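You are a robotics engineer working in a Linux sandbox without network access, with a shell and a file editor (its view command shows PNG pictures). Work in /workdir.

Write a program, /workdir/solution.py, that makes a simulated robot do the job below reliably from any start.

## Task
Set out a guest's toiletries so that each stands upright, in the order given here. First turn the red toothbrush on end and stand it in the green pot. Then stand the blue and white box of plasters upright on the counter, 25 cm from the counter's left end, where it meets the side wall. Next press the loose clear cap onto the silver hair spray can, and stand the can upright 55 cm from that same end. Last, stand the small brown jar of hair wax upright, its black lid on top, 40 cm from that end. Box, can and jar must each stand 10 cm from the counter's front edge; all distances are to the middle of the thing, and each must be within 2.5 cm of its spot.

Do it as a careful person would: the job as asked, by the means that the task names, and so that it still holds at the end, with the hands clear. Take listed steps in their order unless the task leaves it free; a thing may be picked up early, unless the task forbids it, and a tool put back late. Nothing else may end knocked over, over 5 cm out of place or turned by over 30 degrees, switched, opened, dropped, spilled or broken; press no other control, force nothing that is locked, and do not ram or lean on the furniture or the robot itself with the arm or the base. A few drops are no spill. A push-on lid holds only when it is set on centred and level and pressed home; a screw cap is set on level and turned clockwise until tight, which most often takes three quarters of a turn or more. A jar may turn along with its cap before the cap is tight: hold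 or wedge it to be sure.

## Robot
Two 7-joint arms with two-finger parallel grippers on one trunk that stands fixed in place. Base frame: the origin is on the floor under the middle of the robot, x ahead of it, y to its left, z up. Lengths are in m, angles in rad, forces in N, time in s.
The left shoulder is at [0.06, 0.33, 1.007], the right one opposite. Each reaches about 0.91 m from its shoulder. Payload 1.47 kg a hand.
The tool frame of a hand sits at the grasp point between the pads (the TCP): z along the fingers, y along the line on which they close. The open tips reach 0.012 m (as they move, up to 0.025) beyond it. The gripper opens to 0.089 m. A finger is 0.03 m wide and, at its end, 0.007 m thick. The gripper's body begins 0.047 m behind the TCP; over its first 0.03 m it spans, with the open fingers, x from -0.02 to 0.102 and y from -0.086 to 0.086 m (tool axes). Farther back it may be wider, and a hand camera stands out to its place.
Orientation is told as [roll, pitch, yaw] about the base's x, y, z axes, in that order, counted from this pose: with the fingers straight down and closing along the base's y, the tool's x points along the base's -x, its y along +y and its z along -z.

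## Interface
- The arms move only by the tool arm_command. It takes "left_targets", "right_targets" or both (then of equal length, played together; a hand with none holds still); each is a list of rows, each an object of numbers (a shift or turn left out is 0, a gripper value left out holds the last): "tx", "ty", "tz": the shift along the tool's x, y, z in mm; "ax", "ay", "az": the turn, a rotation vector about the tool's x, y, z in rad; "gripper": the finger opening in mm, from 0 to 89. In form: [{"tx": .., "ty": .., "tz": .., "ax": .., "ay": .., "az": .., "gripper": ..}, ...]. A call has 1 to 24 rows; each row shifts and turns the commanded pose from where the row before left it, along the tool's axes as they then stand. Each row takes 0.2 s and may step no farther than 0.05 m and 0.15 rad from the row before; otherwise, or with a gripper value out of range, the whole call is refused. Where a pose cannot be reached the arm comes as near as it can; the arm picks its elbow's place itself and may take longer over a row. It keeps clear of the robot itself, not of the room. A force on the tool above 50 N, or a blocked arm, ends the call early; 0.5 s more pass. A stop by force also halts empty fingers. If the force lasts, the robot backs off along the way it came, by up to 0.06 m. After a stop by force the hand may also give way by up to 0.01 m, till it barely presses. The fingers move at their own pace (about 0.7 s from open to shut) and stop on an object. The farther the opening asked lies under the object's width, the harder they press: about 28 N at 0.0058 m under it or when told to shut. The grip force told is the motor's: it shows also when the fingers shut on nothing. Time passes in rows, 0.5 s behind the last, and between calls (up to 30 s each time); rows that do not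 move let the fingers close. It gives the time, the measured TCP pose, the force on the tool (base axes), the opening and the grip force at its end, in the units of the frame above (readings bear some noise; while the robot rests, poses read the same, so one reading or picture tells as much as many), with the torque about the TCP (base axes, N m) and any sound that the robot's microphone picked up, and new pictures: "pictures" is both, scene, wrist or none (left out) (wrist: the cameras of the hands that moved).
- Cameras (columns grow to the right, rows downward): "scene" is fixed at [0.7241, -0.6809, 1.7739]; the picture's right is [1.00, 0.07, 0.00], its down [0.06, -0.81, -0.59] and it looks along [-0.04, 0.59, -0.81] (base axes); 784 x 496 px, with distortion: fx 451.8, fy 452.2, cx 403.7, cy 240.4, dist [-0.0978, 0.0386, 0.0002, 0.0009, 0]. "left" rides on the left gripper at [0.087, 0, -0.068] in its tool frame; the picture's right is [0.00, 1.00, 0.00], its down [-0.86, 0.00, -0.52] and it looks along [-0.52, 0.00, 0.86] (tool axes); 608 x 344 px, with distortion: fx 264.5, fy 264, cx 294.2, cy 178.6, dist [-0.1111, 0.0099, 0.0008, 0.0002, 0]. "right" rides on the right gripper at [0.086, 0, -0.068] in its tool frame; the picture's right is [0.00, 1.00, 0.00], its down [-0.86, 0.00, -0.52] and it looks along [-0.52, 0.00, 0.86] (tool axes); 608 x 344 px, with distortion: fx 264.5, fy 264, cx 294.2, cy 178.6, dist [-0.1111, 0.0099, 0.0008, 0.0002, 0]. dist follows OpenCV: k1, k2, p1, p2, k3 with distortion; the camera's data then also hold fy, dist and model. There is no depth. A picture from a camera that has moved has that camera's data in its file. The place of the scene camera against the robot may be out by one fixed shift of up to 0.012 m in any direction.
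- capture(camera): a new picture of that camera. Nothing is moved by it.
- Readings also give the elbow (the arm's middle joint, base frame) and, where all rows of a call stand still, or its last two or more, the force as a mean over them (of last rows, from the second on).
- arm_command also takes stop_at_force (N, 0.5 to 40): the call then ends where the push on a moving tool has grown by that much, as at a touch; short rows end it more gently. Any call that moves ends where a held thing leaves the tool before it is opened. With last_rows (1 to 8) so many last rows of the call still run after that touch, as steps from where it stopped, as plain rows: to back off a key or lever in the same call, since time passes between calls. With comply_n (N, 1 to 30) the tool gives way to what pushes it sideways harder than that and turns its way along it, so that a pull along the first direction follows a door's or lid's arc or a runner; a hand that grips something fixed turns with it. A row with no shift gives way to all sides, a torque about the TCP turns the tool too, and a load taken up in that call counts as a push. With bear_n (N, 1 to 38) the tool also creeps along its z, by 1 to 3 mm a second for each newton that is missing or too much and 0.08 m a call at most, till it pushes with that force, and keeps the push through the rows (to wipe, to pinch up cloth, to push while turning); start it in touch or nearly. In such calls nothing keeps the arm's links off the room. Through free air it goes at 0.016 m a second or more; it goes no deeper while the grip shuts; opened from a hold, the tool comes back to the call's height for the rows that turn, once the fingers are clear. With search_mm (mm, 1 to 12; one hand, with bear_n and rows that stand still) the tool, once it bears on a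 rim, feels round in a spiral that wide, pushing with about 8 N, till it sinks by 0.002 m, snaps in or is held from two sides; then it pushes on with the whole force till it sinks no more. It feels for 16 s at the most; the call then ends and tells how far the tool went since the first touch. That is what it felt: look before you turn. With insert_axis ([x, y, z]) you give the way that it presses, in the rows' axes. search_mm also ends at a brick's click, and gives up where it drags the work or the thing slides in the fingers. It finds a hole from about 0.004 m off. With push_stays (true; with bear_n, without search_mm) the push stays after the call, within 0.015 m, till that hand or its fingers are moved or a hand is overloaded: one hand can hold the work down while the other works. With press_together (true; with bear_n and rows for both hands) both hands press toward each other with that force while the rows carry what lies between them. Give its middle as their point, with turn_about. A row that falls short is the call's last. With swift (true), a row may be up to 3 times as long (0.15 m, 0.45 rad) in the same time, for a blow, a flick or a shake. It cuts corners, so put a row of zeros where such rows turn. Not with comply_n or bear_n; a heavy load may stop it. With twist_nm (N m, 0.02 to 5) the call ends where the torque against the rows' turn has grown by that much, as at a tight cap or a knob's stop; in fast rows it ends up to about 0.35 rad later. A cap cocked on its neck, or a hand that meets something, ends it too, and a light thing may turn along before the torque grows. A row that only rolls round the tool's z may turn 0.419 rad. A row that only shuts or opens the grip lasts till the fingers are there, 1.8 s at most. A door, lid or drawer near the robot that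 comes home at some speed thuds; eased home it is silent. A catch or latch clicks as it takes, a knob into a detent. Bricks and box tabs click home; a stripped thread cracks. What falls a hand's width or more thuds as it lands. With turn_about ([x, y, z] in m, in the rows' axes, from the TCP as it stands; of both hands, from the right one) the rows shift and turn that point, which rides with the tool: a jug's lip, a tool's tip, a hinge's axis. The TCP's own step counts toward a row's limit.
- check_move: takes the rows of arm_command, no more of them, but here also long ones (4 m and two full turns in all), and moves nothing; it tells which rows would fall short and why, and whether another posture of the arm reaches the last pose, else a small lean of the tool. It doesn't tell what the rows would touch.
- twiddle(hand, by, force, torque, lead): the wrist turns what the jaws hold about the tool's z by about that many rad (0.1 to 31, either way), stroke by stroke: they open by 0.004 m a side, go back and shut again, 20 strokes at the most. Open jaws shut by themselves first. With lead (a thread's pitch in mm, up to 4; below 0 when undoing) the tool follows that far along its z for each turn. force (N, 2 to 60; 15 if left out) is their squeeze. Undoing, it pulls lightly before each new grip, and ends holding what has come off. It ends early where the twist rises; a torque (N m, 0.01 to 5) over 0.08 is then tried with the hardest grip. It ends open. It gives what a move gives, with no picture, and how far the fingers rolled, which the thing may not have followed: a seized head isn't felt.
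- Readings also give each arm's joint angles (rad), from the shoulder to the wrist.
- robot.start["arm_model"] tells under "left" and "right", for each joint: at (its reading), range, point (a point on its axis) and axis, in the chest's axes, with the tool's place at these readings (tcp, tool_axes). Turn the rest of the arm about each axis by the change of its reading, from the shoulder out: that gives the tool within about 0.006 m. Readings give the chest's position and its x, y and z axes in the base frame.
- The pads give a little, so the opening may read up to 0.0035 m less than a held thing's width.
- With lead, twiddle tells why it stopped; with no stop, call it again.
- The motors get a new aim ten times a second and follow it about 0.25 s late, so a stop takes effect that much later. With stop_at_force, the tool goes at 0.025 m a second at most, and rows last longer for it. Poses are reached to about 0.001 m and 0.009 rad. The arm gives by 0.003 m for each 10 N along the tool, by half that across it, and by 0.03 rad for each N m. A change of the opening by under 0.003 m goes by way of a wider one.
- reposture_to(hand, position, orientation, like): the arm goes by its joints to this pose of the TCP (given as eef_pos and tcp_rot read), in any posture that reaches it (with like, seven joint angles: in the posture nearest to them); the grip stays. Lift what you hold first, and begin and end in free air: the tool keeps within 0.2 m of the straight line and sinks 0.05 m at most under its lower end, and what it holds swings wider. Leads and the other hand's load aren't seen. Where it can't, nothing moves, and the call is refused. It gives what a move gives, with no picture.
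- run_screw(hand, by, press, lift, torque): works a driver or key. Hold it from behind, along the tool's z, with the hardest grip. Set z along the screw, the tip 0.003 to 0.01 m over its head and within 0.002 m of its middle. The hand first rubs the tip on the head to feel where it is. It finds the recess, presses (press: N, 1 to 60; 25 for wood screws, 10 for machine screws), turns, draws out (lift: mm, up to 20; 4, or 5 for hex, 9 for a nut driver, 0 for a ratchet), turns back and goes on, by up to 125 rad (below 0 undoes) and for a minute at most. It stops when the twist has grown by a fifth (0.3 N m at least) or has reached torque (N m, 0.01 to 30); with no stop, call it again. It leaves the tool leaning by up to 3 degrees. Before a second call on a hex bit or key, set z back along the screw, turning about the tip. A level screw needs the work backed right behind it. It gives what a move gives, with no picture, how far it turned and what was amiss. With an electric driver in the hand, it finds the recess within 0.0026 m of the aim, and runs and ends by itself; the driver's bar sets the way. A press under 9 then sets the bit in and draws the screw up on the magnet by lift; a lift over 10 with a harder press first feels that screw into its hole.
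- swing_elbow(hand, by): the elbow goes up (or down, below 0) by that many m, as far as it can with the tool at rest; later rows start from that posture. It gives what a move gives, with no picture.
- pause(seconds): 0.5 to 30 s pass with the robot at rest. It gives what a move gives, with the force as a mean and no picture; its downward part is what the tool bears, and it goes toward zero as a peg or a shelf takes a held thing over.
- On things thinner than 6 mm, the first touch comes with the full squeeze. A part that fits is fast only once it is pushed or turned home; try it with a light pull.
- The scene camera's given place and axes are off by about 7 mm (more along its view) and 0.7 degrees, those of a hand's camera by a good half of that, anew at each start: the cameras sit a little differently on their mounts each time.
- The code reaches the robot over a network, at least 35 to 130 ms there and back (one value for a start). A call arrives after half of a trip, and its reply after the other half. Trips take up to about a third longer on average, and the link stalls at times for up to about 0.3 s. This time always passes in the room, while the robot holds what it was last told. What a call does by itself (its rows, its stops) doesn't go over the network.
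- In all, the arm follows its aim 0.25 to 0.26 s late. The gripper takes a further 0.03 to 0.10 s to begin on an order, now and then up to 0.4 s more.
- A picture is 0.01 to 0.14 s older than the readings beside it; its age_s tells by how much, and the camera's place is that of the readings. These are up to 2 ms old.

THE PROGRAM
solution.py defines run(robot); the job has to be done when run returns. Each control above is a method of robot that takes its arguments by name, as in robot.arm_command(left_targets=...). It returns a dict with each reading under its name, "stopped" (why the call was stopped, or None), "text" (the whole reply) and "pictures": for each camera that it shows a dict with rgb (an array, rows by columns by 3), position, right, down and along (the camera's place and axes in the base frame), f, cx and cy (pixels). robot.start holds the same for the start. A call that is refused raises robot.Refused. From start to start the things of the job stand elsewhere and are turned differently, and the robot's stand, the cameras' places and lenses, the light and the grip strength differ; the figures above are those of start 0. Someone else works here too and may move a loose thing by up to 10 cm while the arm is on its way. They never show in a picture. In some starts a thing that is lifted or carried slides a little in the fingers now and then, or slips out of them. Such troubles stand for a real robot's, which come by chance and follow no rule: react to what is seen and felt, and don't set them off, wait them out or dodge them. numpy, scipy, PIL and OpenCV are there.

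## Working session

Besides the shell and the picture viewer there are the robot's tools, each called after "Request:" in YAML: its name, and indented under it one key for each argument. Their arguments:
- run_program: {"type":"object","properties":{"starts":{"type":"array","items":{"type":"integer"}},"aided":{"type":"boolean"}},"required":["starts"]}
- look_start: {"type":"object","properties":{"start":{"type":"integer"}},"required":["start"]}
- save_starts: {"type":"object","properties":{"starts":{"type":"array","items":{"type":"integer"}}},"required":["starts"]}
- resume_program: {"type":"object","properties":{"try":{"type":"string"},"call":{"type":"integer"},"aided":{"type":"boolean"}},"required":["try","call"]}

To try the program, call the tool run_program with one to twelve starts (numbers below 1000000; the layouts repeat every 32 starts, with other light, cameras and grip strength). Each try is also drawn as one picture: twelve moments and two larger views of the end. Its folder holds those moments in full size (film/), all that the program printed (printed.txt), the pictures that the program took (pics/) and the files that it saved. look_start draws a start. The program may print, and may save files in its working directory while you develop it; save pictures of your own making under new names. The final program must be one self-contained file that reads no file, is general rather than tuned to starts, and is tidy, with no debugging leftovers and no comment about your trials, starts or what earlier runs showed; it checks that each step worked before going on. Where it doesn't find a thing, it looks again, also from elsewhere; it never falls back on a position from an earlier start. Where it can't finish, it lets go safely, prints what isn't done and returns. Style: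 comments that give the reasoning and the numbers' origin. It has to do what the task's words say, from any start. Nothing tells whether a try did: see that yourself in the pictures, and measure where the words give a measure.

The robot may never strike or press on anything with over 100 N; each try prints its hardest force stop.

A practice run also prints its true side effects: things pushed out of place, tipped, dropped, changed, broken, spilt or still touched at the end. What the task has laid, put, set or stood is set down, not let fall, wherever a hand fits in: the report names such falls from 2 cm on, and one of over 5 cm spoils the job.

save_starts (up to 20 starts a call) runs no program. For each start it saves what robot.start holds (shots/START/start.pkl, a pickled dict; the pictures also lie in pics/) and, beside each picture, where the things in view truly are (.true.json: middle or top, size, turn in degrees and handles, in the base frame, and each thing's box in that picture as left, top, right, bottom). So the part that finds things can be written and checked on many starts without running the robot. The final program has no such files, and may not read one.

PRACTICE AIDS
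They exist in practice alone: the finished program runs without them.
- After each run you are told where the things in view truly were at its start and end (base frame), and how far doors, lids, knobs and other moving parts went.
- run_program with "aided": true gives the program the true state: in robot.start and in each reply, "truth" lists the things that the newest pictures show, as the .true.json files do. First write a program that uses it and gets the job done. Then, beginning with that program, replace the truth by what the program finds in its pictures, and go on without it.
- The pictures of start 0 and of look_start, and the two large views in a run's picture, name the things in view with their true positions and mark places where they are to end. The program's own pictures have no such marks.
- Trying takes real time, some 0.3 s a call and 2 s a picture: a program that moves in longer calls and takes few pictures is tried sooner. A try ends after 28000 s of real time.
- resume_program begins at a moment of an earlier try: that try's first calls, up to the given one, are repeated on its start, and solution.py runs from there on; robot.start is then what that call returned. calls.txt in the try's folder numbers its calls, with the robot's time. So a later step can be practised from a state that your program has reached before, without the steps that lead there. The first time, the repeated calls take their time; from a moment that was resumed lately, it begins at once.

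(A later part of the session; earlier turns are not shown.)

View /workdir/runs/074_start3104/film.png

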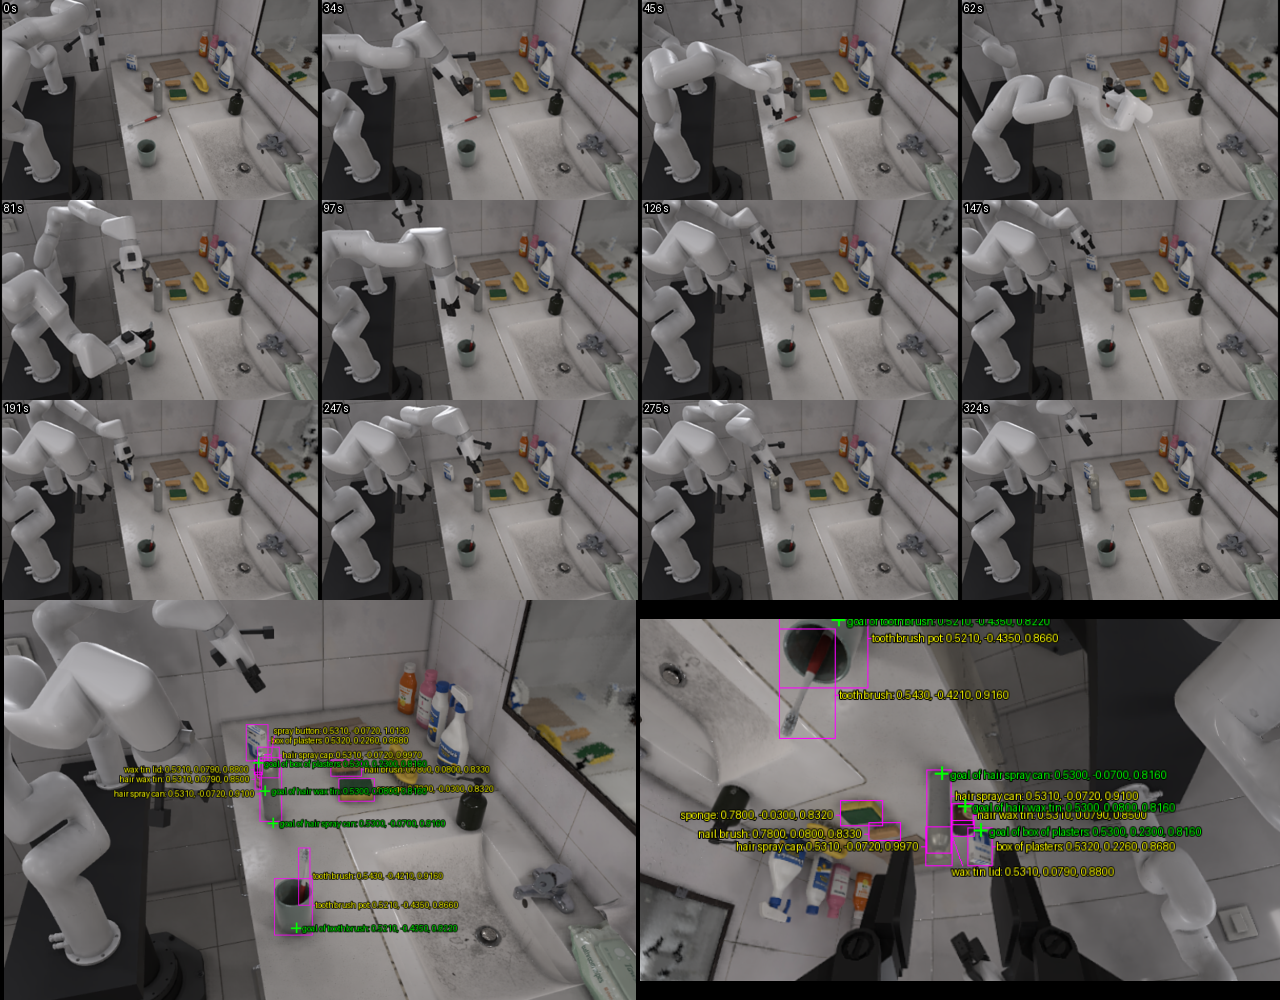

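```bash
cd /workdir; sed -n 330,436p solution.py; echo ......; sed -n 700,1010p solution.py
```

```text
    def measured(self):
        """Position and axes of the tool as read."""
        axes = Rotation.from_euler("xyz", self.read("tcp_rot")).as_matrix() @ np.diag([-1.0, 1.0, -1.0])
        return self.read("eef_pos"), axes

    @property
    def joints(self):
        return self.read("joint angles")

    @property
    def gap(self):
        return float(self.read("finger_gap"))

    def balls(self):
        """Centres and radii of balls that cover the arm and the hand as they stand."""
        position, axes = self.measured()
        links, radii = self.arm.link_balls(self.arm.forward(self.joints[None])[0][0])
        hand = hand_balls(self.gap)
        return np.vstack([links, position + hand[:, :3] @ axes.T]), np.r_[radii, hand[:, 3]]

    def take(self, reply):
        self.readings.update(reply)
        return reply

    def command(self, rows, **options):
        return self.take(self.robot.arm_command(**{f"{self.side}_targets": rows}, **options))

    def move(self, route, step=0.04, angle=0.13, **options):
        """Go through the route's poses. Returns why the robot stopped early, or None."""
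        route = np.vstack([self.pose, route])
        path = subdivide(route, step, angle)
        if len(path) == 1:
            return None
        # The arm comes to rest the nearer to its aim the shorter the last rows are.
        if np.linalg.norm(path[-1, :3] - path[-2, :3]) > 0.004:
            path = np.vstack([path[:-1], path[-2] + np.outer([0.6, 0.87, 0.97, 1], path[-1] - path[-2])])
        for first in range(0, len(path) - 1, 24):
            stopped = self.play(path[first:first + 25], **options)
            position, axes = self.measured()
            line = subdivide(path[first:first + 25], 0.0002, 0.005)
            nearest = line[np.argmin(np.linalg.norm(line[:, :3] - position, axis=1)
                                     + 0.02 * np.linalg.norm(tool_axes(line) - axes, axis=(1, 2)))]
            reached = pose_from(position, axes, nearest[HEADING])
            if stopped:
                # After a touch that was asked for, the robot's commanded pose lies on the rows'
                # line, as far along as the tool got. After any other stop it is the measured one.
                self.pose = nearest if "as much as was asked" in stopped else reached
                if "left the tool" in stopped:
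                    self.grip(0)    # the opening then tells whether anything is still held
                return stopped.split(";")[0]
            # Under a push of 16 N the arm may give by 15 mm; more means that the pose is out of reach.
            if np.linalg.norm((reached - self.pose) * [1, 1, 1, 0.2, 0.2, 0.2]) > 0.025:
                self.play(subdivide(np.array([self.pose, reached]), 0.04, 0.13)[:25])
                return "the arm fell short"
        if not options:
            # Rows are relative, and over long ways their errors add up to several millimetres.
            self.pose = np.r_[position, self.pose[HEADING:]]
        return None

    def play(self, path, **options):
        """One call's worth of poses, the first of them the commanded pose as it stands."""
        axes = tool_axes(path)
        shifts = apply(transposed(axes[:-1]), np.diff(path[:, :3], axis=0)) * 1000
        turns = Rotation.from_matrix(transposed(axes[:-1]) @ axes[1:]).as_rotvec()
        rows = [dict(zip(("tx", "ty", "tz", "ax", "ay", "az"), row)) for row in np.c_[shifts, turns].tolist()]
        self.pose = path[-1]
        return self.command(rows, **options)["stopped"]

    def usual_posture(self):
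        """Joints 1 and 3 drift apart as the arm works, and its elbow then swings out, on the left
        toward the wall. The wrist may get bent the other way, in which it reaches less."""
        joints = self.joints
        joints[[0, 2]] = (joints[0] + joints[2]) / 2 + np.array([-0.15, 0.15])
        if joints[5] < 0:
            joints[4:] = wrap(joints[4] + np.pi), -joints[5], wrap(joints[6] + np.pi)
        return joints

    @property
    def twisted(self):
        return np.abs(self.usual_posture() - self.joints).max() > 0.3

    def straighten(self):
        """Come back to the same pose in the usual posture."""
        try:
            self.take(self.robot.reposture_to(hand=self.side, position=self.read("eef_pos").tolist(),
                                              orientation=self.read("tcp_rot").tolist(),
                                              like=self.usual_posture().tolist()))
        except self.robot.Refused:
            return
        self.pose = pose_from(*self.measured(), self.pose[HEADING])

    def feel(self, pose, force, step=0.004):
        """Go slowly toward a pose until the tool meets something. True if it did."""
        stopped = self.move([pose], step, stop_at_force=force)
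        return stopped is not None and "force" in stopped

    def grip(self, gap):
        self.command([{"gripper": float(np.clip(gap, 0, OPEN)) * 1000}])

    def load(self):
        """The weight that the hand bears, as the mean over a second."""
        return -self.take(self.robot.pause(seconds=1.0))[f"{self.side}_mean force"][Z]


# ---------------------------------------------------------------------------
# Planning: many candidate routes are costed at once and the cheapest is taken
# ---------------------------------------------------------------------------
......
    return total, routes[i], ends[index[i]]


def holding_poses(held, places, floor=COUNTER_Z, lean=0.0):
    """Poses, for each place and heading, that hold a thing with its lowest point at the floor's
    height and its middle over the place: upright, or after a further tilt by lean."""
    # At tilt t the vertical is (sin t, 0, -cos t) in the tool frame.
    poses = np.zeros((len(HEADINGS), 6))
    poses[:, HEADING] = HEADINGS
    poses[:, TILT] = wrap(np.arctan2(held.up[0], -held.up[2]) + lean)
    axes = tool_axes(poses)
    poses[:, :3] = (floor + held.moved(0, axes[0]).depth()) * UP - axes @ held.centre
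    return (poses + np.pad(np.atleast_2d(places), ((0, 0), (0, 4)))[:, None]).reshape(-1, 6)


@dataclass
class Grasp:
    pose: np.ndarray
    width: float      # of the thing between the pads
    held: Thing       # the thing in the tool frame once the fingers are shut
    cost: float

    @property
    def opening(self):
        """15 mm of play on each side, but less for the thin brush: the hand is slimmer then."""
        return min(self.width + min(0.03, 1.7 * self.width), OPEN)


def grasps_of(thing, into):
    """Ways to take hold of a thing, standing or lying, to bring it into another or onto the counter."""
    found = []

    def add(point, heading, tilt, width, cost, roll=0.0, gripped=thing):
        pose = np.r_[point, heading, tilt, roll]
        # The tips stay 2 mm off the counter.
        pose[Z] = max(pose[Z], COUNTER_Z + 0.002 + lowest_tip(tilt, width))
        found.append(Grasp(pose, width, gripped.seen_from(pose[:3], tool_axes(pose)), cost))

    top = thing.centre + thing.depth() * UP
    if abs(thing.up[2]) < 0.7:
        # Lying: the fingers lean toward its foot, so they still point down once it stands.
        # To keep off a neighbour, the hand can shift along the thing or roll round it.
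        along = np.arctan2(thing.up[1], thing.up[0])
        width = 2 * thing.half[0 if abs(thing.axes[2, 0]) < 0.7 else 1]
        offset = {"box": 0.02, "can": 0.0, "capped can": 0.0}.get(thing.name, 0.005)
        leans, shifts, rolls = np.arange(0, 51, 10), (0, -0.01, 0.01), (0,) if thing.name == "box" else (0, -0.15, 0.15)
        if thing.name == "brush" and into:
            # By the neck, which stays above the pot's rim. It lies so low that the tips have to be level.
            width, offset, leans, shifts, rolls = 0.009, 0.034, (0,), (0, 0.004, -0.008), (0,)
        elif thing.name == "brush":
            # To be laid elsewhere, the thick handle will do.
            offset, leans, shifts = -0.04, np.arange(-40, 41, 10), (0, -0.018, 0.018, -0.036, 0.036)
        for lean, shift, roll in product(np.radians(leans), shifts, rolls):
            point, cost = thing.centre + (offset + shift) * thing.up, 60 * abs(shift) + 6 * abs(roll)
            for heading, tilt in ((along, -lean), (along + np.pi, lean)):
                back = -tool_axes([0, 0, 0, heading, tilt, roll])[:, 2]
                if thing.name == "brush":
                    # Only the tips get hold of it, and the more firmly the flatter they meet the counter.
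                    add(point + 0.017 * back, heading, tilt, width, cost + 6 * abs(lean) + 20 * abs(roll), roll)
                else:
                    add(point + 0.005 * back, heading, tilt, width, cost + 2 * (lean - 0.6) ** 2, roll)
    elif thing.name == "box":
        # Across its thickness. Beside the wall the hand can shift along the box, lean along it,
        # or roll, which tips the box over its lower edge a little as the fingers shut.
        level = thing.axes[:, 0] * [1, 1, 0]
        for flip, tilt, shift, roll in product((0, np.pi), np.radians(np.arange(-40, 41, 10)),
                                               (0, -0.011, 0.011, -0.022, 0.022), np.radians([0, -5, 5, -9, 9])):
            heading = np.arctan2(level[1], level[0]) + flip
            lean = turn(2, heading) @ turn(0, roll) @ turn(2, -heading)
            hinge = np.r_[thing.centre[:2], COUNTER_Z] - np.sign(roll) * thing.half[1] * turn(2, heading)[:, 1]
            tipped = thing.moved(hinge - lean @ hinge, lean)
            point = hinge + lean @ (top - 0.010 * UP + shift * unit(level) - hinge)
            add(point, heading, tilt, 2 * thing.half[1],
                1.2 * abs(tilt) + 30 * abs(shift) + 8 * abs(roll), roll, tipped)
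    else:
        # Round things from any side; the bare can only by its body, well under the button.
        under_top = {"can": 0.085, "jar": 0.012}.get(thing.name, 0.014)
        tilts = [60, 75, 90] if thing.name == "can" else [0, 12, 24, 36, 48]
        for heading, tilt in product(HEADINGS, np.radians(tilts)):
            add(top - under_top * UP, heading, tilt, 2 * thing.half[0], 1.5 * tilt)
    return found


# ---------------------------------------------------------------------------
# Pictures: edges and colours, and each camera's true place on its hand
# ---------------------------------------------------------------------------

CANVAS = (760, 420)     # holds a hand camera's picture once its distortion is taken out
EDGE_FLOOR = 10.0       # an edge counts half where its slope, squared, is so many times the grain's


def blurred(image, sigma):
    return cv2.GaussianBlur(image, (0, 0), sigma)


def edge_field(level, tints):
    """Per pixel, the direction of the edge there as (cos, sin) of twice its normal's angle.
    The length is near 1 on the ridge of any edge well above the grain, faint or strong, so
    the clear cap counts as much as the black lid. Soft shadows are filtered out."""
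    # Tints are grainier than the level of brightness and get more blur.
    sharp = np.dstack([blurred(level, 1.0) - blurred(level, 3.5), blurred(tints, 1.6) - blurred(tints, 6.0)])
    gx, gy = cv2.Sobel(sharp, -1, 1, 0), cv2.Sobel(sharp, -1, 0, 1)
    grain = np.median(np.hypot(gx[90:-130:3, 150:-150:3], gy[90:-130:3, 150:-150:3]), axis=(0, 1)) + 1e-4
    gx, gy = gx / grain, gy / grain
    xx, yy, xy = (blurred(cv2.transform(product_, np.ones((1, 3))), 0.7) for product_ in (gx * gx, gy * gy, gx * gy))
    return np.dstack([xx - yy, 2 * xy]) / (cv2.dilate(xx + yy, np.ones((9, 9))) + EDGE_FLOOR)[..., None]


def sample(image, pixels):
    """Values of an image at pixels (..., 2), interpolated; zero outside."""
    flat = np.clip(pixels, -9, 9999).astype(np.float32).reshape(-1, 2)
    rows = np.zeros((len(flat) // 1024 + 1, 1024, 2), np.float32)     # remap takes only so many columns
    rows.reshape(-1, 2)[:len(flat)] = flat
    values = cv2.remap(image, rows, None, cv2.INTER_LINEAR)
    return values.reshape((-1,) + image.shape[2:])[:len(flat)].reshape(pixels.shape[:-1] + image.shape[2:])


def edge_support(field, begin, end):
    """How well the field's edges run along short pieces of line given in pixels (1 at best)."""
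    dx, dy = np.moveaxis(end - begin, -1, 0)
    values = sample(field, (begin + end) / 2)
    return (values[..., 0] * (dy * dy - dx * dx) - values[..., 1] * 2 * dx * dy) / (dx * dx + dy * dy + 1e-9)


def climb(score, start, steps, rounds):
    """Maximise a score of many parameter sets at once, by a pattern search that halves its steps."""
    pattern = np.array(list(product((0, -1, 1), repeat=len(steps)))) * steps
    best = np.array(start, float)
    for _ in range(rounds):
        for _ in range(6):
            choice = np.argmax(score(best + pattern))
            best = best + pattern[choice]
            if choice == 0:
                break
        pattern = pattern / 2
    return best


class View:
    """A hand camera's picture, undistorted, with the camera's place and the hand's."""

    def __init__(self, picture, tool, gap, mount=None):
        self.tool, self.gap, self.focal = tool, gap, float(picture["f"])
        self.position, self.axes = picture["position"], np.array([picture[k] for k in ("right", "down", "along")]).T
        if mount is not None:
            self.position, self.axes = self.remounted(mount)
        lens = np.array([[picture["f"], 0, picture["cx"]], [0, picture["fy"], picture["cy"]], [0, 0, 1]])
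        ideal = np.array([[self.focal, 0, CANVAS[0] / 2], [0, self.focal, CANVAS[1] / 2], [0, 0, 1]])
        u, v = cv2.initUndistortRectifyMap(lens, np.array(picture["dist"]), None, ideal, CANVAS, cv2.CV_32FC1)
        height, width = picture["rgb"].shape[:2]
        inside = (u > 2) & (u < width - 3) & (v > 2) & (v < height - 3)
        rgb = cv2.remap(picture["rgb"].astype(np.float32), u, v, cv2.INTER_CUBIC, borderMode=cv2.BORDER_REFLECT)
        # The counter is the largest pale surface in view: its colour is taken as grey of level 1.
        pixels = rgb[inside][::7]
        pale = pixels[pixels.sum(1) > np.percentile(pixels.sum(1), 45)]
        self.rgb = np.maximum(rgb, 0) / np.median(pale, axis=0)
        red, green, blue = np.moveaxis(self.rgb, -1, 0)
        self.level = (red + green + blue) / 3
        tints = np.dstack([red - green, (red + green) / 2 - blue])
        self.edges = edge_field(self.level, tints) * inside[..., None]
        level = blurred(self.level, 1.0)[..., None]
        self.colours = np.dstack([level, blurred(tints, 1.0) / (level + 0.05)])
        self.shown = inside.astype(np.float32)
        for side in (-1, 1):
            # Each finger hides a block, and its knuckle a wider one behind it.
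            for thickness, front, back in ((0.010, 0.001, 0.045), (0.024, 0.042, 0.060)):
                corners = lattice((-0.016, 0.016), side * (gap / 2 + np.array([0, thickness])),
                                  tip_reach(gap) - np.array([front, back]))
                hull = cv2.convexHull(self.project(tool[0] + corners @ tool[1].T).astype(np.int32))
                cv2.fillConvexPoly(self.shown, hull, 0)
        self.shown = cv2.erode(self.shown, np.ones((5, 5)))
        self.made = {}

    def hide(self, centres, radii):
        """Leave out what these balls cover."""
        depths = (centres - self.position) @ self.axes[:, 2]
        for pixel, radius, depth in zip(self.project(centres), radii, depths):
            if depth > 0.05:
                cv2.circle(self.shown, tuple(pixel.astype(int).tolist()), int(radius / depth * self.focal), 0, -1)

    def field(self, blur):
        if blur not in self.made:
            self.made[blur] = blurred(self.edges, blur)
        return self.made[blur]

    def colour(self, name):
        """Per pixel: whether it shows the colour, and whether it shows the room at all."""
        if name not in self.made:
            hits = np.any([cv2.inRange(self.colours, *span) for span in COLOURS[name]], axis=0).astype(np.float32)
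            if name == "blue":
                hits = cv2.dilate(hits, np.ones((7, 7)))     # much of the blue is thin print
            self.made[name] = np.dstack([hits * self.shown, self.shown])
        return self.made[name]

    def remounted(self, mounts):
        """The camera's position and axes for mounts (..., 4): its place in the tool frame and
        a turn about the line of sight to the TCP."""
        position, axes = self.tool
        spin = Rotation.from_rotvec(mounts[..., 3:] * unit(position - self.position)).as_matrix()
        return position + mounts[..., :3] @ axes.T, spin @ self.axes

    def pixels(self, local):
        """Pixels of points (..., 3) in the camera's frame; those behind it land outside the picture."""
        return local[..., :2] / np.maximum(local[..., 2:], 1e-4) * self.focal + np.float32(CANVAS) / 2

    def project(self, points):
        return self.pixels((points - self.position) @ self.axes)


def calibrated(view):
    """The camera's mount, from the outline of the open fingers against a pale ground.
    The given place is off by some 4 mm, which is too much for setting on the cap."""
    inner, pieces = view.gap / 2, []
    # The outline's straight edges in the tool frame, measured in the hand cameras' pictures:
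    # the finger's back in two steps, its end, the pad's end and the pad's far edge.
    for begin, end in (((0.016, inner + 0.0070, 0.010), (0.016, inner + 0.0070, -0.005)),
                       ((0.016, inner + 0.0081, -0.010), (0.016, inner + 0.0081, -0.026)),
                       ((0.016, inner + 0.002, 0.0091), (0.016, inner + 0.006, 0.0091)),
                       ((0.013, inner, 0.0097), (-0.010, inner, 0.0097)),
                       ((-0.0135, inner, 0.008), (-0.0135, inner, -0.015))):
        for side in (-1, 1):
            pieces.append(np.linspace(begin, end, 9) * [1, side, 1])
    points = view.tool[0] + np.concatenate(pieces) @ view.tool[1].T
    # Only edges with a black side count.
    field = view.edges * (cv2.erode(view.level, np.ones((7, 7))) < 0.3)[..., None]

    def score(mounts, field):
        positions, axes = view.remounted(mounts)
        pixels = view.pixels((points - positions[:, None]) @ axes).reshape(len(mounts), len(pieces), -1, 2)
        return edge_support(field, pixels[:, :, :-1], pixels[:, :, 1:]).mean((1, 2))

    given = (view.position - view.tool[0]) @ view.tool[1]
    mounts = lattice(*(x + np.arange(-0.0135, 0.014, 0.0015) for x in given), [0.0])
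    mount = mounts[np.argmax(score(mounts, blurred(field, 2.0)))]
    field = blurred(field, 1.0)
    mount = climb(lambda mounts: score(mounts, field), mount, [0.001, 0.001, 0.001, 0.008], 5)
    return mount, score(mount[None], field)[0]


# ---------------------------------------------------------------------------
# Finding things: their outlines and colours are tried at many places in the pictures
# ---------------------------------------------------------------------------

GRID = 0.009        # spacing of the places tried: about five pixels from a hand's height
SWING = 0.22        # spacing of the turns tried
# Scores of a fit. A thing in plain view gets 0.25 to 0.5; a false fit seldom gets over 0.2.
SURE, LIKELY, GONE = 0.27, 0.19, 0.10


def outline(name, profile, sides=20, clear=False):
    """The edges of a thing that is round (or, with 4 sides, the box), from its profile of
    (height over its foot, radius). Each row holds an edge piece's two ends, the normals of
    the two faces that meet there, and whether it shows when none, one or both face the camera."""
    angles = (np.arange(sides) + 0.5) * 2 * np.pi / sides
    section = np.c_[np.cos(angles), np.sin(angles)]
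    if sides == 4:
        section = np.sign(section) * HALF[name][:2]
    rings = np.array([np.c_[section * radius, np.full(sides, z - HALF[name][2])] for z, radius in profile])
    ahead = np.roll(rings, -1, 1)
    normals = unit(np.cross(ahead[1:] - rings[:-1], rings[1:] - ahead[:-1]))
    middles = (rings[1:] + rings[:-1] + ahead[1:] + ahead[:-1]) / 4
    rows = []
    for i, k in product(range(len(profile) - 1), range(sides)):
        joins = [(rings[i + 1, k], (i, k - 1))] + ([(ahead[i, k], (i - 1, k))] if i else [])
        for end, other in joins:
            bend = normals[i, k] @ normals[other]
            bulges = normals[i, k] @ (middles[other] - middles[i, k]) < -1e-9
            sharp = bend < 0.8
            shows = (sharp and clear, bulges, sharp)
            ends = np.linspace(rings[i, k], end, int(np.linalg.norm(end - rings[i, k]) / 0.013) + 2)
            if any(shows):
                rows += [(a, b, normals[i, k], normals[other], shows) for a, b in zip(ends[:-1], ends[1:])]
    return np.array(rows, np.float32)


# The profiles were measured in the hand cameras' pictures. The can's dome ends in a collar and the button.
OUTLINES = {
    "pot": outline("pot", [(0, 0), (0, 0.036), (0.0995, 0.039), (0.0995, 0.035), (0.09, 0.035)]),
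    "box": outline("box", [(0, 0), (0, 0.97), (0.1045, 0.97), (0.1045, 0)], sides=4),
    "jar": outline("jar", [(0, 0), (0.001, 0.026), (0.056, 0.026), (0.056, 0.0278), (0.0715, 0.0278), (0.0715, 0)]),
    "cap": outline("cap", [(0, 0), (0, 0.0256), (0.0593, 0.025), (0.0593, 0)], clear=True),
    "can": outline("can", [(0, 0), (0, 0.023), (0.165, 0.023), (0.175, 0.020), (0.184, 0.0135), (0.189, 0.0135),
                           (0.189, 0.0076), (0.2035, 0.0076), (0.2035, 0)]),
    "capped can": outline("capped can", [(0, 0), (0, 0.023), (0.151, 0.023), (0.151, 0.0256), (0.2103, 0.025),
                                         (0.2103, 0)]),
    # Of the brush only the head's half, as that tells which way round it lies.
    "brush": outline("brush", [(0.075, 0.0067), (0.115, 0.0036), (0.148, 0.003), (0.16, 0.006), (0.188, 0.006)],
                     sides=12),
    "handle": outline("handle", [(0.027, 0.0068), (0.055, 0.0076), (0.075, 0.0067), (0.093, 0.0052)], sides=12),
}

# Colours as ranges of level, redness and yellowness, with the counter as (1, 0, 0).
COLOURS = {
    "red": [((0.1, 0.40, 0.1), (1.2, 2.0, 1.0))],
    # The pot's inside is too dark to look green.
    "green": [((0.05, -0.25, -0.07), (1.2, -0.045, 0.08)), ((0.04, -0.25, 0.03), (0.28, 0.03, 0.2))],
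    "blue": [((0.2, -0.8, -1.5), (1.4, 0.0, -0.13))],
    "black": [((0.05, -0.02, -0.03), (0.6, 0.12, 0.10))],
    "silver": [((0.35, -0.045, -0.05), (1.15, 0.025, 0.05))],
    "white": [((0.7, -0.05, -0.07), (3.0, 0.03, 0.09))],
    "bright": [((1.12, -0.05, -0.07), (3.0, 0.03, 0.09))],
    "grey": [((0.1, -0.05, -0.07), (1.05, 0.03, 0.09))],
    "clear": [((0.4, -0.025, 0.025), (1.7, 0.035, 0.11))],
}


def patch(name, colour, share, heights, radius, face=0):
    """Points within a thing, or on its front (1) or back (-1) face, spread over some heights,
    of which a share should show in a colour."""
    along = np.interp(np.linspace(0, len(heights) - 1, 12), range(len(heights)), heights) - HALF[name][2]
    around = np.arange(12) * 2.4       # the golden angle spreads them evenly
```

```bash
cd /workdir; sed -n 1010,1500p solution.py
```

```text
    around = np.arange(12) * 2.4       # the golden angle spreads them evenly
    points = np.c_[np.cos(around), np.sin(around), along] * [radius, min(radius, 0.6 * HALF[name][1]), 1]
    if face:
        points[:, 1] = face * HALF[name][1]
    return colour, share, points.astype(np.float32)


# The box has a blue field at the foot of its front, a bar code at the foot of its back and
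# blue print on its top.
PATCHES = {
    "pot": [patch("pot", "green", 0.7, (0.01, 0.09), 0.028)],
    "box": [patch("box", "blue", 0.2, (0.005, 0.03, 0.104, 0.104), 0.022),
            patch("box", "white", 0.2, (0.02, 0.1), 0.03)],
    "box, face up": [patch("box", "blue", 0.9, (0.008, 0.04), 0.025, face=1),
                     patch("box", "white", 0.6, (0.08, 0.1), 0.025, face=1)],
    "box, face down": [patch("box", "bright", 0.9, (0.035, 0.06), 0.025, face=-1),
                       patch("box", "grey", 0.7, (0.014, 0.024), 0.012, face=-1)],
    "jar": [patch("jar", "black", 0.8, (0.062, 0.07), 0.02)],
    "cap": [patch("cap", "clear", 0.75, (0.01, 0.055), 0.018)],
    "can": [patch("can", "silver", 0.7, (0.02, 0.16), 0.014),
            patch("can", "white", 0.5, (0.196, 0.203), 0.004)],
    "capped can": [patch("capped can", "silver", 0.6, (0.01, 0.11), 0.014),
                   patch("capped can", "clear", 0.25, (0.17, 0.21), 0.02)],
    "brush": [patch("brush", "red", 0.95, (0.03, 0.091), 0.001),
              patch("brush", "white", 0.5, (0.1, 0.14), 0.001)],
    "handle": [patch("handle", "red", 0.95, (0.029, 0.091), 0.001)],
}


def in_camera(view, centres, axes):
    return ((centres - view.position) @ view.axes).astype(np.float32), (view.axes.T @ axes).astype(np.float32)


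def visible_edges(view, edges, centres, axes):
    """For a thing at many places: the place of each edge piece that shows, and its ends in pixels."""
    centres, axes = in_camera(view, centres, axes)
    eye = -(centres[:, None] @ axes)[:, 0]
    facing = sum((eye @ edges[:, k].T > (edges[:, 0] * edges[:, k]).sum(1)).astype(np.int8) for k in (2, 3))
    place, piece = np.nonzero(edges[np.arange(len(edges)), 4, facing])
    ends = view.pixels(edges[piece, :2] @ transposed(axes[place]) + centres[place, None])
    return place, ends[:, 0], ends[:, 1]


def edge_score(views, name, centres, axes, blur):
    """The share of the outline that the pictures bear out, and the share of it in view."""
    support, seen, whole = np.zeros((3, len(centres)))
    for view in views:
        place, begin, end = visible_edges(view, OUTLINES[name], centres, axes)
        # Pieces seen end on have no direction and count less.
        weight = np.minimum(np.hypot(*(end - begin).T) / 5, 1)
        shown = weight * sample(view.shown, (begin + end) / 2)
        support += np.bincount(place, shown * edge_support(view.field(blur), begin, end), len(centres))
        seen += np.bincount(place, shown, len(centres))
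        whole += np.bincount(place, weight, len(centres)) / len(views)
    # A scrap of outline proves little, so what is out of view counts half against it.
    return support / (np.maximum(seen, (seen + whole) / 2) + 1e-6), seen / (whole + 1e-6)


def colour_score(views, name, centres, axes):
    """1 where all of a thing's patches show their colours, down to 0. Its first patch has to be
    in view; any other that is not gives a half."""
    score = np.ones(len(centres))
    local = [in_camera(view, centres, axes) for view in views]
    if name == "box" and abs(axes[0, 2, 1]) > 0.9:
        name = "box, face up" if axes[0, 2, 1] > 0 else "box, face down"
    for k, (colour, share, points) in enumerate(PATCHES[name]):
        hits, seen = sum(sample(view.colour(colour), view.pixels(points @ transposed(turned) + shifted[:, None])).sum(1)
                         for view, (shifted, turned) in zip(views, local)).T
        score *= np.minimum((hits / share + 0.5) / (seen + 1) if k else (hits / share + 0.2) / np.maximum(seen, 4), 1)
    return score


def search(views, name, placed, trials, steps, trust=0.0):
    """The best fit of a thing and its score. placed turns parameters into centres and axes;
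    the trials are parameters on a lattice with the given steps. Its colours get at least trust."""
    def edges(trials, blur):
        return edge_score(views, name, *placed(trials), blur)[0]

    def colours(trials):
        return np.concatenate([np.maximum(colour_score(views, name, *placed(trials[k:k + 20000])), trust)
                               for k in range(0, len(trials), 20000)])

    def fine(trials):
        return edges(trials, 0.6) * colours(trials)

    # Colour is cheap and thins the field; blurred edges thin it further.
    colour = colours(trials)
    kept = np.argsort(-colour)[:int(np.clip((colour > 0.6 * colour.max()).sum(), 50, 6000))]
    trials = trials[kept[np.argsort(-edges(trials[kept], 3.0) * colour[kept])[:60]]]
    trials = (trials[:, None] + lattice(*np.outer(steps, [-1 / 3, 0, 1 / 3]))).reshape(-1, len(steps))
    rough = edges(trials, 1.5) * colours(trials)
    fits = []
    for _ in range(3):
        start = trials[np.argmax(rough)]
        rough[np.all(np.abs(trials - start) <= steps, axis=1)] = -1
        fit = climb(fine, start, np.divide(steps, 8), 3)[None]
        fits.append((fine(fit)[0], fit))
    score, fit = max(fits, key=lambda entry: entry[0])
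    centres, axes = placed(fit)
    return Thing(name, centres[0], axes[0]), score


def fit_on_counter(views, thing, places, swing=np.pi, trust=0.0):
    """Fit a thing, resting as it does, at one of the places and turned by up to swing either way."""
    def placed(trials):
        centres = np.c_[trials[:, :2], np.full(len(trials), thing.centre[2])]
        return centres, turn(2, trials[:, 2:].sum(1)) @ thing.axes

    if abs(thing.up[2]) > 0.9:
        if thing.name != "box":
            return search(views, thing.name, placed, places, [GRID, GRID], trust)
        swing = min(swing, np.pi / 2)     # half a turn leaves its outline as it was
    yaws = np.arange(-round(swing / SWING), round(swing / SWING) + 1) * SWING
    trials = np.c_[np.repeat(places, len(yaws), 0), np.tile(yaws, len(places))]
    return search(views, thing.name, placed, trials, [GRID, GRID, SWING], trust)


def fit_in_hand(views, held, tool):
    """The held cap or brush as the pictures show it, in the tool frame. Between the pads it is most
    apt to slide along its own axis. The thin brush may also swing; None if it is not to be made out."""
    def placed(trials):
        """From the slides along and across its axis, the turn about the closing line and the skew off it."""
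        spin = turn(1, trials[:, 2]) @ Rotation.from_rotvec(trials[:, 3:] * across).as_matrix()
        centres = pinched + apply(spin, held.centre - pinched + trials[:, :1] * held.up) + trials[:, 1:2] * across
        return tool[0] + centres @ tool[1].T, tool[1] @ spin @ held.axes

    across = unit(np.cross(held.up, [0, 1, 0]))
    pinched = held.centre - held.centre @ held.up * held.up
    name = "handle" if held.name == "brush" else held.name
    centres, axes = placed(lattice(np.arange(-44, 45) * 0.0005, [0], [0], [0]))
    scores = edge_score(views, name, centres, axes, 0.6)[0]
    if held.name == "brush":    # the cap's colour tells nothing, as the fingers show through it
        scores *= colour_score(views, name, centres, axes)
    # Chance edges that show through the clear cap score up to 0.13.
    slid = scores.max() > (GONE if held.name == "brush" else 0.16)
    best = Thing(name, centres[np.argmax(scores)], axes[0]) if slid else held.moved(*tool)
    if held.name == "brush":
        # A skew shows only if the handle points toward the hand's own camera, not behind the fingers.
        steps = [0.005, 0.005, 0.1, 0.08 * (held.up[0] < 0)]
        trials = np.unique(lattice(range(-7, 5), range(-3, 4), range(-16, 17), range(-2, 3)) * steps, axis=0)
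        askew, score = search(views, name, placed, trials, steps)
        if score > 1.6 * scores.max():
            # The far camera's error alone can put the foot 13 mm to the side; then only the slide is taken.
            was = held.moved(*tool)
            aside = np.linalg.norm(np.cross(was.up, askew.centre - askew.half[2] * askew.up - was.centre))
            best = askew if aside > 0.016 else was.moved((askew.centre - was.centre) @ was.up * was.up, np.eye(3))
        # Close up, the handle is red all over, so a quarter of it amiss means a false fit.
        if max(score, scores.max()) < SURE or colour_score(views[:1], name, best.centre[None], best.axes[None]) < 0.75:
            return None
    return replace(best.seen_from(*tool), name=held.name)


def fit_in_pot(views, pot):
    """Fit the brush in the pot, by where its foot stands and where it passes the rim."""
    def placed(trials):
        up = unit(np.c_[trials[:, 2:] - trials[:, :2], np.full(len(trials), 2 * HALF["pot"][2] - POT_FLOOR)])
        across = unit(np.cross(up, [1.0, 0, 0]))
        feet = np.c_[pot.centre[:2] + trials[:, :2], np.full(len(trials), COUNTER_Z + POT_FLOOR)]
        return feet + HALF["brush"][2] * up, np.stack([across, np.cross(up, across), up], -1)

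    trials = lattice(*[np.arange(-2, 3) * 0.013] * 2, *[np.arange(-5, 6) * 0.0065] * 2)
    inside = np.maximum(np.hypot(*trials[:, :2].T), np.hypot(*trials[:, 2:].T)) < 0.034
    brush, score = search(views, "brush", placed, trials[inside], [0.013, 0.013, 0.0065, 0.0065])
    return brush, 2 * score     # the pot hides half of it


def outline_is_there(view, thing):
    """Whether the outline alone fits within 4 mm of its place; colours fail where a thing is cut off."""
    centres = thing.centre + lattice(*np.outer([0.002, 0.002], range(-2, 3)), [0])
    return edge_score([view], thing.name, centres, np.tile(thing.axes, (len(centres), 1, 1)), 0.6)[0].max() > 0.13


def exposure(view, thing, others):
    """The share of a thing that is in the picture and not behind others."""
    points = thing.balls()[:, :3]
    rays = points.T[..., None] + (view.position - points).T[..., None] * np.linspace(0.04, 1, 25)
    free = np.ones(len(points), bool)
    for other in others:
        free &= other.distance(rays).min(-1) > 0
    return np.mean(free * sample(view.shown, view.project(points)))


def find_counter(views):
    """The front edge is the line across the robot's front that has the pale top behind it and
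    the darker floor or cupboard before it. The side wall's foot runs square to it from its end."""
    def along(measure, starts, directions, lengths, views=views):
        """The mean of a measure over what the pictures show of lines at the counter's height."""
        points = starts[:, None] + directions[:, None] * lengths[:, None]
        points = np.dstack([points, np.full(points.shape[:2], COUNTER_Z)])
        total, seen = 0, 0
        for view in views:
            values, shown = measure(view, points)
            total, seen = total + (shown * values).sum(1), seen + shown.sum(1)
        return total / (seen + len(lengths))

    def edges(view, points):
        pixels = view.project(points)
        return (edge_support(view.field(1.5), pixels[:, :-1], pixels[:, 1:]),
                sample(view.shown, (pixels[:, 1:] + pixels[:, :-1]) / 2))

    def contrast(view, points):
        """The top has a level of about 1; all that lies before it is darker by 0.3 or more."""
        pixels = np.array([view.project(points + [x, 0, 0]) for x in (0.02, -0.015, -0.04)])
        behind, *before = sample(view.level, pixels)
        return (np.clip((behind - 0.6) / 0.25, 0, 1) * np.clip((behind - np.maximum(*before)) / 0.25, 0, 1),
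                sample(view.shown, pixels).prod(0))

    def fronts(trials):
        return trials[:, :1] * [1, 0], turn(2, trials[:, 1])[:, :2, 1], np.linspace(-0.3, 0.4, 60)

    trials = lattice(np.arange(0.2, 0.6, 0.003), np.arange(-0.15, 0.151, 0.01))
    rough = trials[np.argmax(along(edges, *fronts(trials)) * along(contrast, *fronts(trials)))]
    # From in front, the lower edge of the top's face shows too, and would draw the line askew.
    above = [view for view in views if view.position[X] > rough[0] + 0.05] or views
    ahead, yaw = climb(lambda trials: along(edges, *fronts(trials), above), rough, [0.001, 0.004], 3)
    inward, leftward = turn(2, yaw)[:2, :2].T
    corners = [ahead, 0] + np.arange(0.25, 0.8, 0.001)[:, None] * leftward
    # The foremost 0.27 m of the top are bare of the sink, the cloth and other straight things.
    wall = along(edges, corners, inward[None], np.linspace(0.01, 0.27, 30))
    # The joints of the wall's tiles run the same way, but the front edge does not end at them.
    before, beyond = (along(contrast, corners, leftward[None], np.linspace(0, reach, 20)) for reach in (-0.2, 0.2))
    wall *= np.clip((before - beyond) / 0.3, 0, 1)
    return Counter(corners[np.argmax(wall)], yaw), wall.max()


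# ---------------------------------------------------------------------------
# What is where: kept up to date from the hands' cameras
# ---------------------------------------------------------------------------

MOVED_BY = 0.12     # someone may move a thing by 10 cm


class Trouble(Exception):
    """Something did not go as planned; the step is begun anew from what is seen now."""


class Stuck(Exception):
    """The job cannot be finished."""


def aimed(eyes, target):
    """Poses that put a hand's camera at each of the eyes and aim it at the target. The camera
    rides at [0.087, 0, -0.068] in the tool frame and looks back past the fingers by 0.54 rad."""
    x, y, z = (eyes - target).T
    poses = np.c_[eyes, np.arctan2(y, x), 0.54 - np.arctan2(np.hypot(x, y), z), 0 * z]
    poses[:, :3] -= apply(tool_axes(poses), [0.087, 0, -0.068])
    return poses


class World:
    def __init__(self, robot):
        self.robot = robot
        readings = dict(robot.start)
        self.hands = [Hand(robot, side, readings) for side in ("left", "right")]
        self.counter = None
        self.things = {}        # all that rests on the counter, and the brush in the pot
        self.slant = {}         # from how far off and how flatly each was measured
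        self.missing = set()    # not where they were last seen
        self.faint = set()      # once taken for gone though they had not moved
        self.surveyed = False   # from then on, a missing thing may have fallen any way up

    @property
    def potted(self):
        return "brush" in self.things and "brush" not in self.missing and self.things["brush"].up[2] > 0.5

    def other(self, hand):
        return self.hands[1 - self.hands.index(hand)]

    def scene(self, hand, without=(), **options):
        things = [thing for name, thing in self.things.items() if name not in without]
        return Scene(self.counter, things, self.other(hand), **options)

    def view(self, hand, picture=None):
        picture = picture or self.robot.capture(camera=hand.side)["pictures"][hand.side]
        if hand.mount is None and hand.gap > OPEN - 0.002:
            mount, score = calibrated(View(picture, hand.measured(), hand.gap))
            hand.mount = mount if score > 0.3 else None     # the whole outline gets about 0.5
        view = View(picture, hand.measured(), hand.gap, hand.mount)
        view.hide(*self.other(hand).balls())
        return view

    def travel(self, hand, goals, cost):
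        """Take an empty hand to one of the goals. False if it has no way to any."""
        ways = plan_travel(self.scene(hand), hand, goals, cost, hand.gap)
        arrived = bool(ways) and hand.move(ways[0][2][1:]) is None
        if hand.twisted and hand.pose[Z] > OVER_ALL + 0.05:     # that manoeuvre may dip by 0.05 m
            hand.straighten()
        return arrived

    def overhead(self, hand, y, from_edge=0.14):
        """Bring a hand's camera straight over the counter, about there, 0.45 m up."""
        shifts = lattice([0, -0.05, -0.1], [0, -0.06, 0.06], [0, 0.05], [0, -0.4, 0.4], [0], [0])
        goals = shifts + [self.counter.corner[0] + from_edge - 0.04, y, COUNTER_Z + 0.345, 0, 0.5, 0]
        return self.travel(hand, goals, np.abs(shifts) @ [20, 20, 20, 2, 0, 0])

    def stand_by(self, hand):
        """Take a hand out of the other's way, to where it watches the other's half of the counter."""
        left = hand.side == "left"
        eyes = lattice([0.32, 0.26, 0.2], [0.38, 0.32] if left else [-0.52, -0.58], [1.23, 1.29])
        goals = aimed(eyes, np.r_[self.counter.place(0.13, 0.8 if left else 0.42), COUNTER_Z])
        if np.linalg.norm(goals[:, :3] - hand.pose[:3], axis=1).min() > 0.01:
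            self.travel(hand, goals, 5 * np.linalg.norm(eyes - eyes[0], axis=1))

    def watch(self, hand, name):
        """Bring a free hand's camera to where it sees a thing past the other arm and the other things."""
        target = self.things[name].centre
        bearing, height, distance = lattice(HEADINGS, (0.5, 0.7, 0.9, 1.1), (0.45, 0.55, 0.38, 0.66)).T
        rays = distance[:, None] * (turn(2, bearing) @ turn(1, -height))[:, :, 0]
        points = target + rays[:, None] * np.linspace(0.2, 1, 15)[:, None]
        centres, radii = self.other(hand).balls()
        room = (np.linalg.norm(points[..., None, :] - centres, axis=-1) - radii).min((1, 2))
        for thing in self.things.values():
            if thing.name != name:
                room = np.minimum(room, thing.distance(points.T).min(0))
        # From the other hand's side it also sees best how that one's load has slid.
        cost = 2 * np.abs(np.cos(bearing - self.other(hand).pose[HEADING]))
        cost += 20 * np.abs(distance - 0.47) + 200 * np.clip(0.05 - room, 0, None)
        self.travel(hand, aimed(target + rays, target), cost)

    def free_places(self, name, places):
        """Those of the places that are on the counter and not within another thing."""
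        points = np.c_[places, np.full(len(places), COUNTER_Z + 0.02)].T
        free = (self.counter.measure(points)[0] > 0) & (self.counter.room_distance(points) > 0.01)
        for other in self.things.values():
            if other.name not in (name, "brush") and other.name not in self.missing:
                free &= other.distance(points) > 0.003
        return places[free]

    def note(self, thing, views):
        """Take over a measured place, unless a better look has told the same more exactly."""
        name, old = thing.name, self.things.get(thing.name)
        # An error in a line of sight tells the more, the longer and the flatter that line is.
        rays = np.array([view.position - thing.centre for view in views])
        slant = np.min((rays ** 2).sum(1) / np.maximum(rays[:, Z], 0.05))
        self.missing.discard(name)
        moved = old is None or np.linalg.norm(thing.centre - old.centre) > 0.004 + 0.025 * slant
        if moved or slant < max(0.3, 1.1 * self.slant.get(name, np.inf)):
            self.things[name], self.slant[name] = thing, slant
            if name == "pot" and self.potted:
                self.things["brush"] = self.things["brush"].moved(thing.centre - old.centre, np.eye(3))

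    def shows(self, view, name):
        """The share of a thing that the view should show. The can shows through the clear cap."""
        thing = self.things[name]
        loads = [hand.held.moved(*hand.measured()) for hand in self.hands if hand.held]
        others = [other for other in [*self.things.values(), *loads]
                  if other.name != name and (name, other.name) != ("can", "cap")]
        return exposure(view, thing, others) * (np.linalg.norm(thing.centre - view.position) < 0.7)

    def track(self, view, expected=None):
        """Check each thing that the view should show, and the expected one if it shows part of it.
        Returns the names of those that are borne out."""
        seen = set()
        for name, thing in list(self.things.items()):
            shown = self.shows(view, name)
            if name == "brush" and thing.up[2] > 0.5 or shown < (0.3 if name == expected else 0.75):
                continue
            distance = np.linalg.norm(thing.centre - view.position)
            # A fallen box may hide its colours, so in its known place a good outline has to do.
            trust = 0.65 * (name == "box" and not thing.upright)
            fit, score = fit_on_counter([view], thing, thing.centre[None, :2], 0, trust)
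            if score < SURE or name == expected:
                # With outline and colours still about its old place, it has at most been nudged.
                there = outline_is_there(view, thing)
                steps = round((0.027 if there and score > GONE else MOVED_BY) / GRID)
                reach = np.arange(-steps, steps + 1) * GRID
                places = self.free_places(name, thing.centre[:2] + lattice(reach, reach))
                rival, better = fit_on_counter([view], thing, places)
                if better > max(SURE if there else LIKELY + 0.03, score + 0.07):
                    fit, score = rival, better
            if score > LIKELY:
                self.note(fit, [view])
                seen.add(name)
            elif name in self.faint:
                seen |= {name} if score > GONE else set()
            elif score < GONE and shown > 0.75 and 0.2 < distance < 0.5 and not outline_is_there(view, thing):
                self.missing.add(name)
        return seen

    def look(self, hand, expected=None):
        """Look with both cameras and return the views, the working hand's first. If neither
        bears out the expected thing, the other hand goes where it has a better view."""
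        other = self.other(hand)
        own, second = self.view(hand), self.view(other)
        seen = self.track(second) | self.track(own, expected)
        if expected and expected not in seen:
            self.watch(other, expected)
            second = self.view(other)
            # A thing that is hidden counts as gone, unless that has proved wrong before.
            hidden = max(self.shows(view, expected) for view in (own, second)) < 0.75
            if expected not in self.track(second, expected) and not (hidden and expected in self.faint):
                self.missing.add(expected)
        return own, second

    def search_counter(self, views, name):
        """The best fit of a thing anywhere on the counter's front part, in the ways it may rest."""
        lying = resting(name, turn(1, np.pi / 2))
        ways = [(lying if name == "brush" else resting(name, np.eye(3)), 1.0)]
        places = self.counter.place(*lattice(np.arange(0, 0.42, GRID), np.arange(0.01, 1.2, GRID)).T)
        if self.surveyed and name not in ("brush", "pot"):
            # The outlines of these are much alike, so the likelier ones get the benefit of a doubt.
            ways += [(lying, 0.9)]
            ways += [(resting(name, turn(0, lean)), 0.9) for lean in LYING if name == "box"]
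            ways += [(resting(name, turn(1, np.pi)), 0.75)] if name == "jar" else []
        places = self.free_places(name, places)
        # So does a place near the last known one, over a chance likeness among the things at the back.
        far = np.zeros(len(places), bool)
        if name in self.things:
            far = np.linalg.norm(places - self.things[name].centre[:2], axis=1) > 0.2
        fits = [(*fit_on_counter(views, thing, some), weight * doubt) for thing, weight in ways
                for some, doubt in ((places[~far], 1.0), (places[far], 0.75)) if len(some)]
        if self.surveyed and name == "brush":
            fits.append((*fit_in_pot(views, self.things["pot"]), 1.0))
        return max(((thing, score * weight) for thing, score, weight in fits), key=lambda fit: fit[1])

    def join_cap(self, views):
        """If the can fits better with the cap on than without, the two are one thing from now on."""
        can = self.things["can"]
        (_, bare), (capped, score) = (fit_on_counter(views, resting(name, can.axes), can.centre[None, :2], 0)
                                      for name in ("can", "capped can"))
        if score < max(bare, LIKELY):
            return False
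        del self.things["can"], self.things["cap"]
        self.missing -= {"can", "cap"}
        self.note(capped, views)
        return True

    def find(self, views, names):
        """Search the views for these things. Returns whether none is missing any more."""
        for name in names:
            if name == "cap" and self.surveyed and self.join_cap(views):
                continue
            thing, score = self.search_counter(views, name)
            self.missing.add(name)
            if score > LIKELY:
                self.slant.pop(name, None)
                self.note(thing, views)
        return not self.missing

    def find_missing(self):
        """Look from one place after another, nearest first, until nothing is missing."""
        if not self.missing:
            return
        lost = [self.things[name] for name in self.missing if name in self.things]
        middle = np.mean([thing.centre[Y] for thing in lost]) if lost else 0.0
        measured = [thing for thing in lost if thing.name in self.slant]
        if "capped can" in self.missing:
            # A fall may have knocked the cap off.
            capped = self.things.pop("capped can")
            self.things.update(can=replace(capped, name="can"), cap=replace(capped, name="cap"))
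            self.missing ^= {"capped can", "can", "cap"}
        views = []
        for aside, from_edge in ((0.1, 0.14), (-0.1, 0.14), (0, 0.26), (0, 0.04), (0.3, 0.2), (-0.3, 0.2)):
            y = min(middle + aside, self.counter.corner[1] - 0.2)
            hand = self.hands[0 if y > -0.12 else 1]
            if abs(self.other(hand).pose[Y] - y) < 0.35:
                self.stand_by(self.other(hand))
            if self.overhead(hand, y, from_edge):
                views.append(self.view(hand))
                if len(views) > 1 and self.find(views[-2:], sorted(self.missing)):
                    self.faint |= {old.name for old in measured if old.name in self.things
                                   and np.linalg.norm(self.things[old.name].centre - old.centre) < 0.008}
                    return
        raise Stuck("cannot find the " + " and the ".join(sorted(self.missing)))

    def survey(self):
        """Find the counter and the things, from where the hands start and from three more places."""
        views = [self.view(hand, self.robot.start["pictures"][hand.side]) for hand in self.hands]
        self.counter, _ = find_counter(views)
        left, right = self.hands
        for hand, y in ((right, -0.34), (left, 0.04), (left, 0.26)):
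            if self.overhead(hand, y):
                views.append(self.view(hand))
        self.counter, score = find_counter(views)
        if score < GONE:
            raise Stuck("cannot find the counter's front edge and the side wall")
        self.find(views, ["pot", "jar", "box", "can", "cap", "brush"])
        self.find_missing()
        self.surveyed = True


# ---------------------------------------------------------------------------
# The job
# ---------------------------------------------------------------------------

ATTEMPTS = 10       # for each step
ON_SPOT = 0.016     # of the task's 0.025, the rest is left for the cameras' error
TOUCH = 2.5         # well over the force reading's noise of 0.5
PRESS = 16          # the cap snaps on at 10 to 13; from about 17 on, the pads slide on it
```

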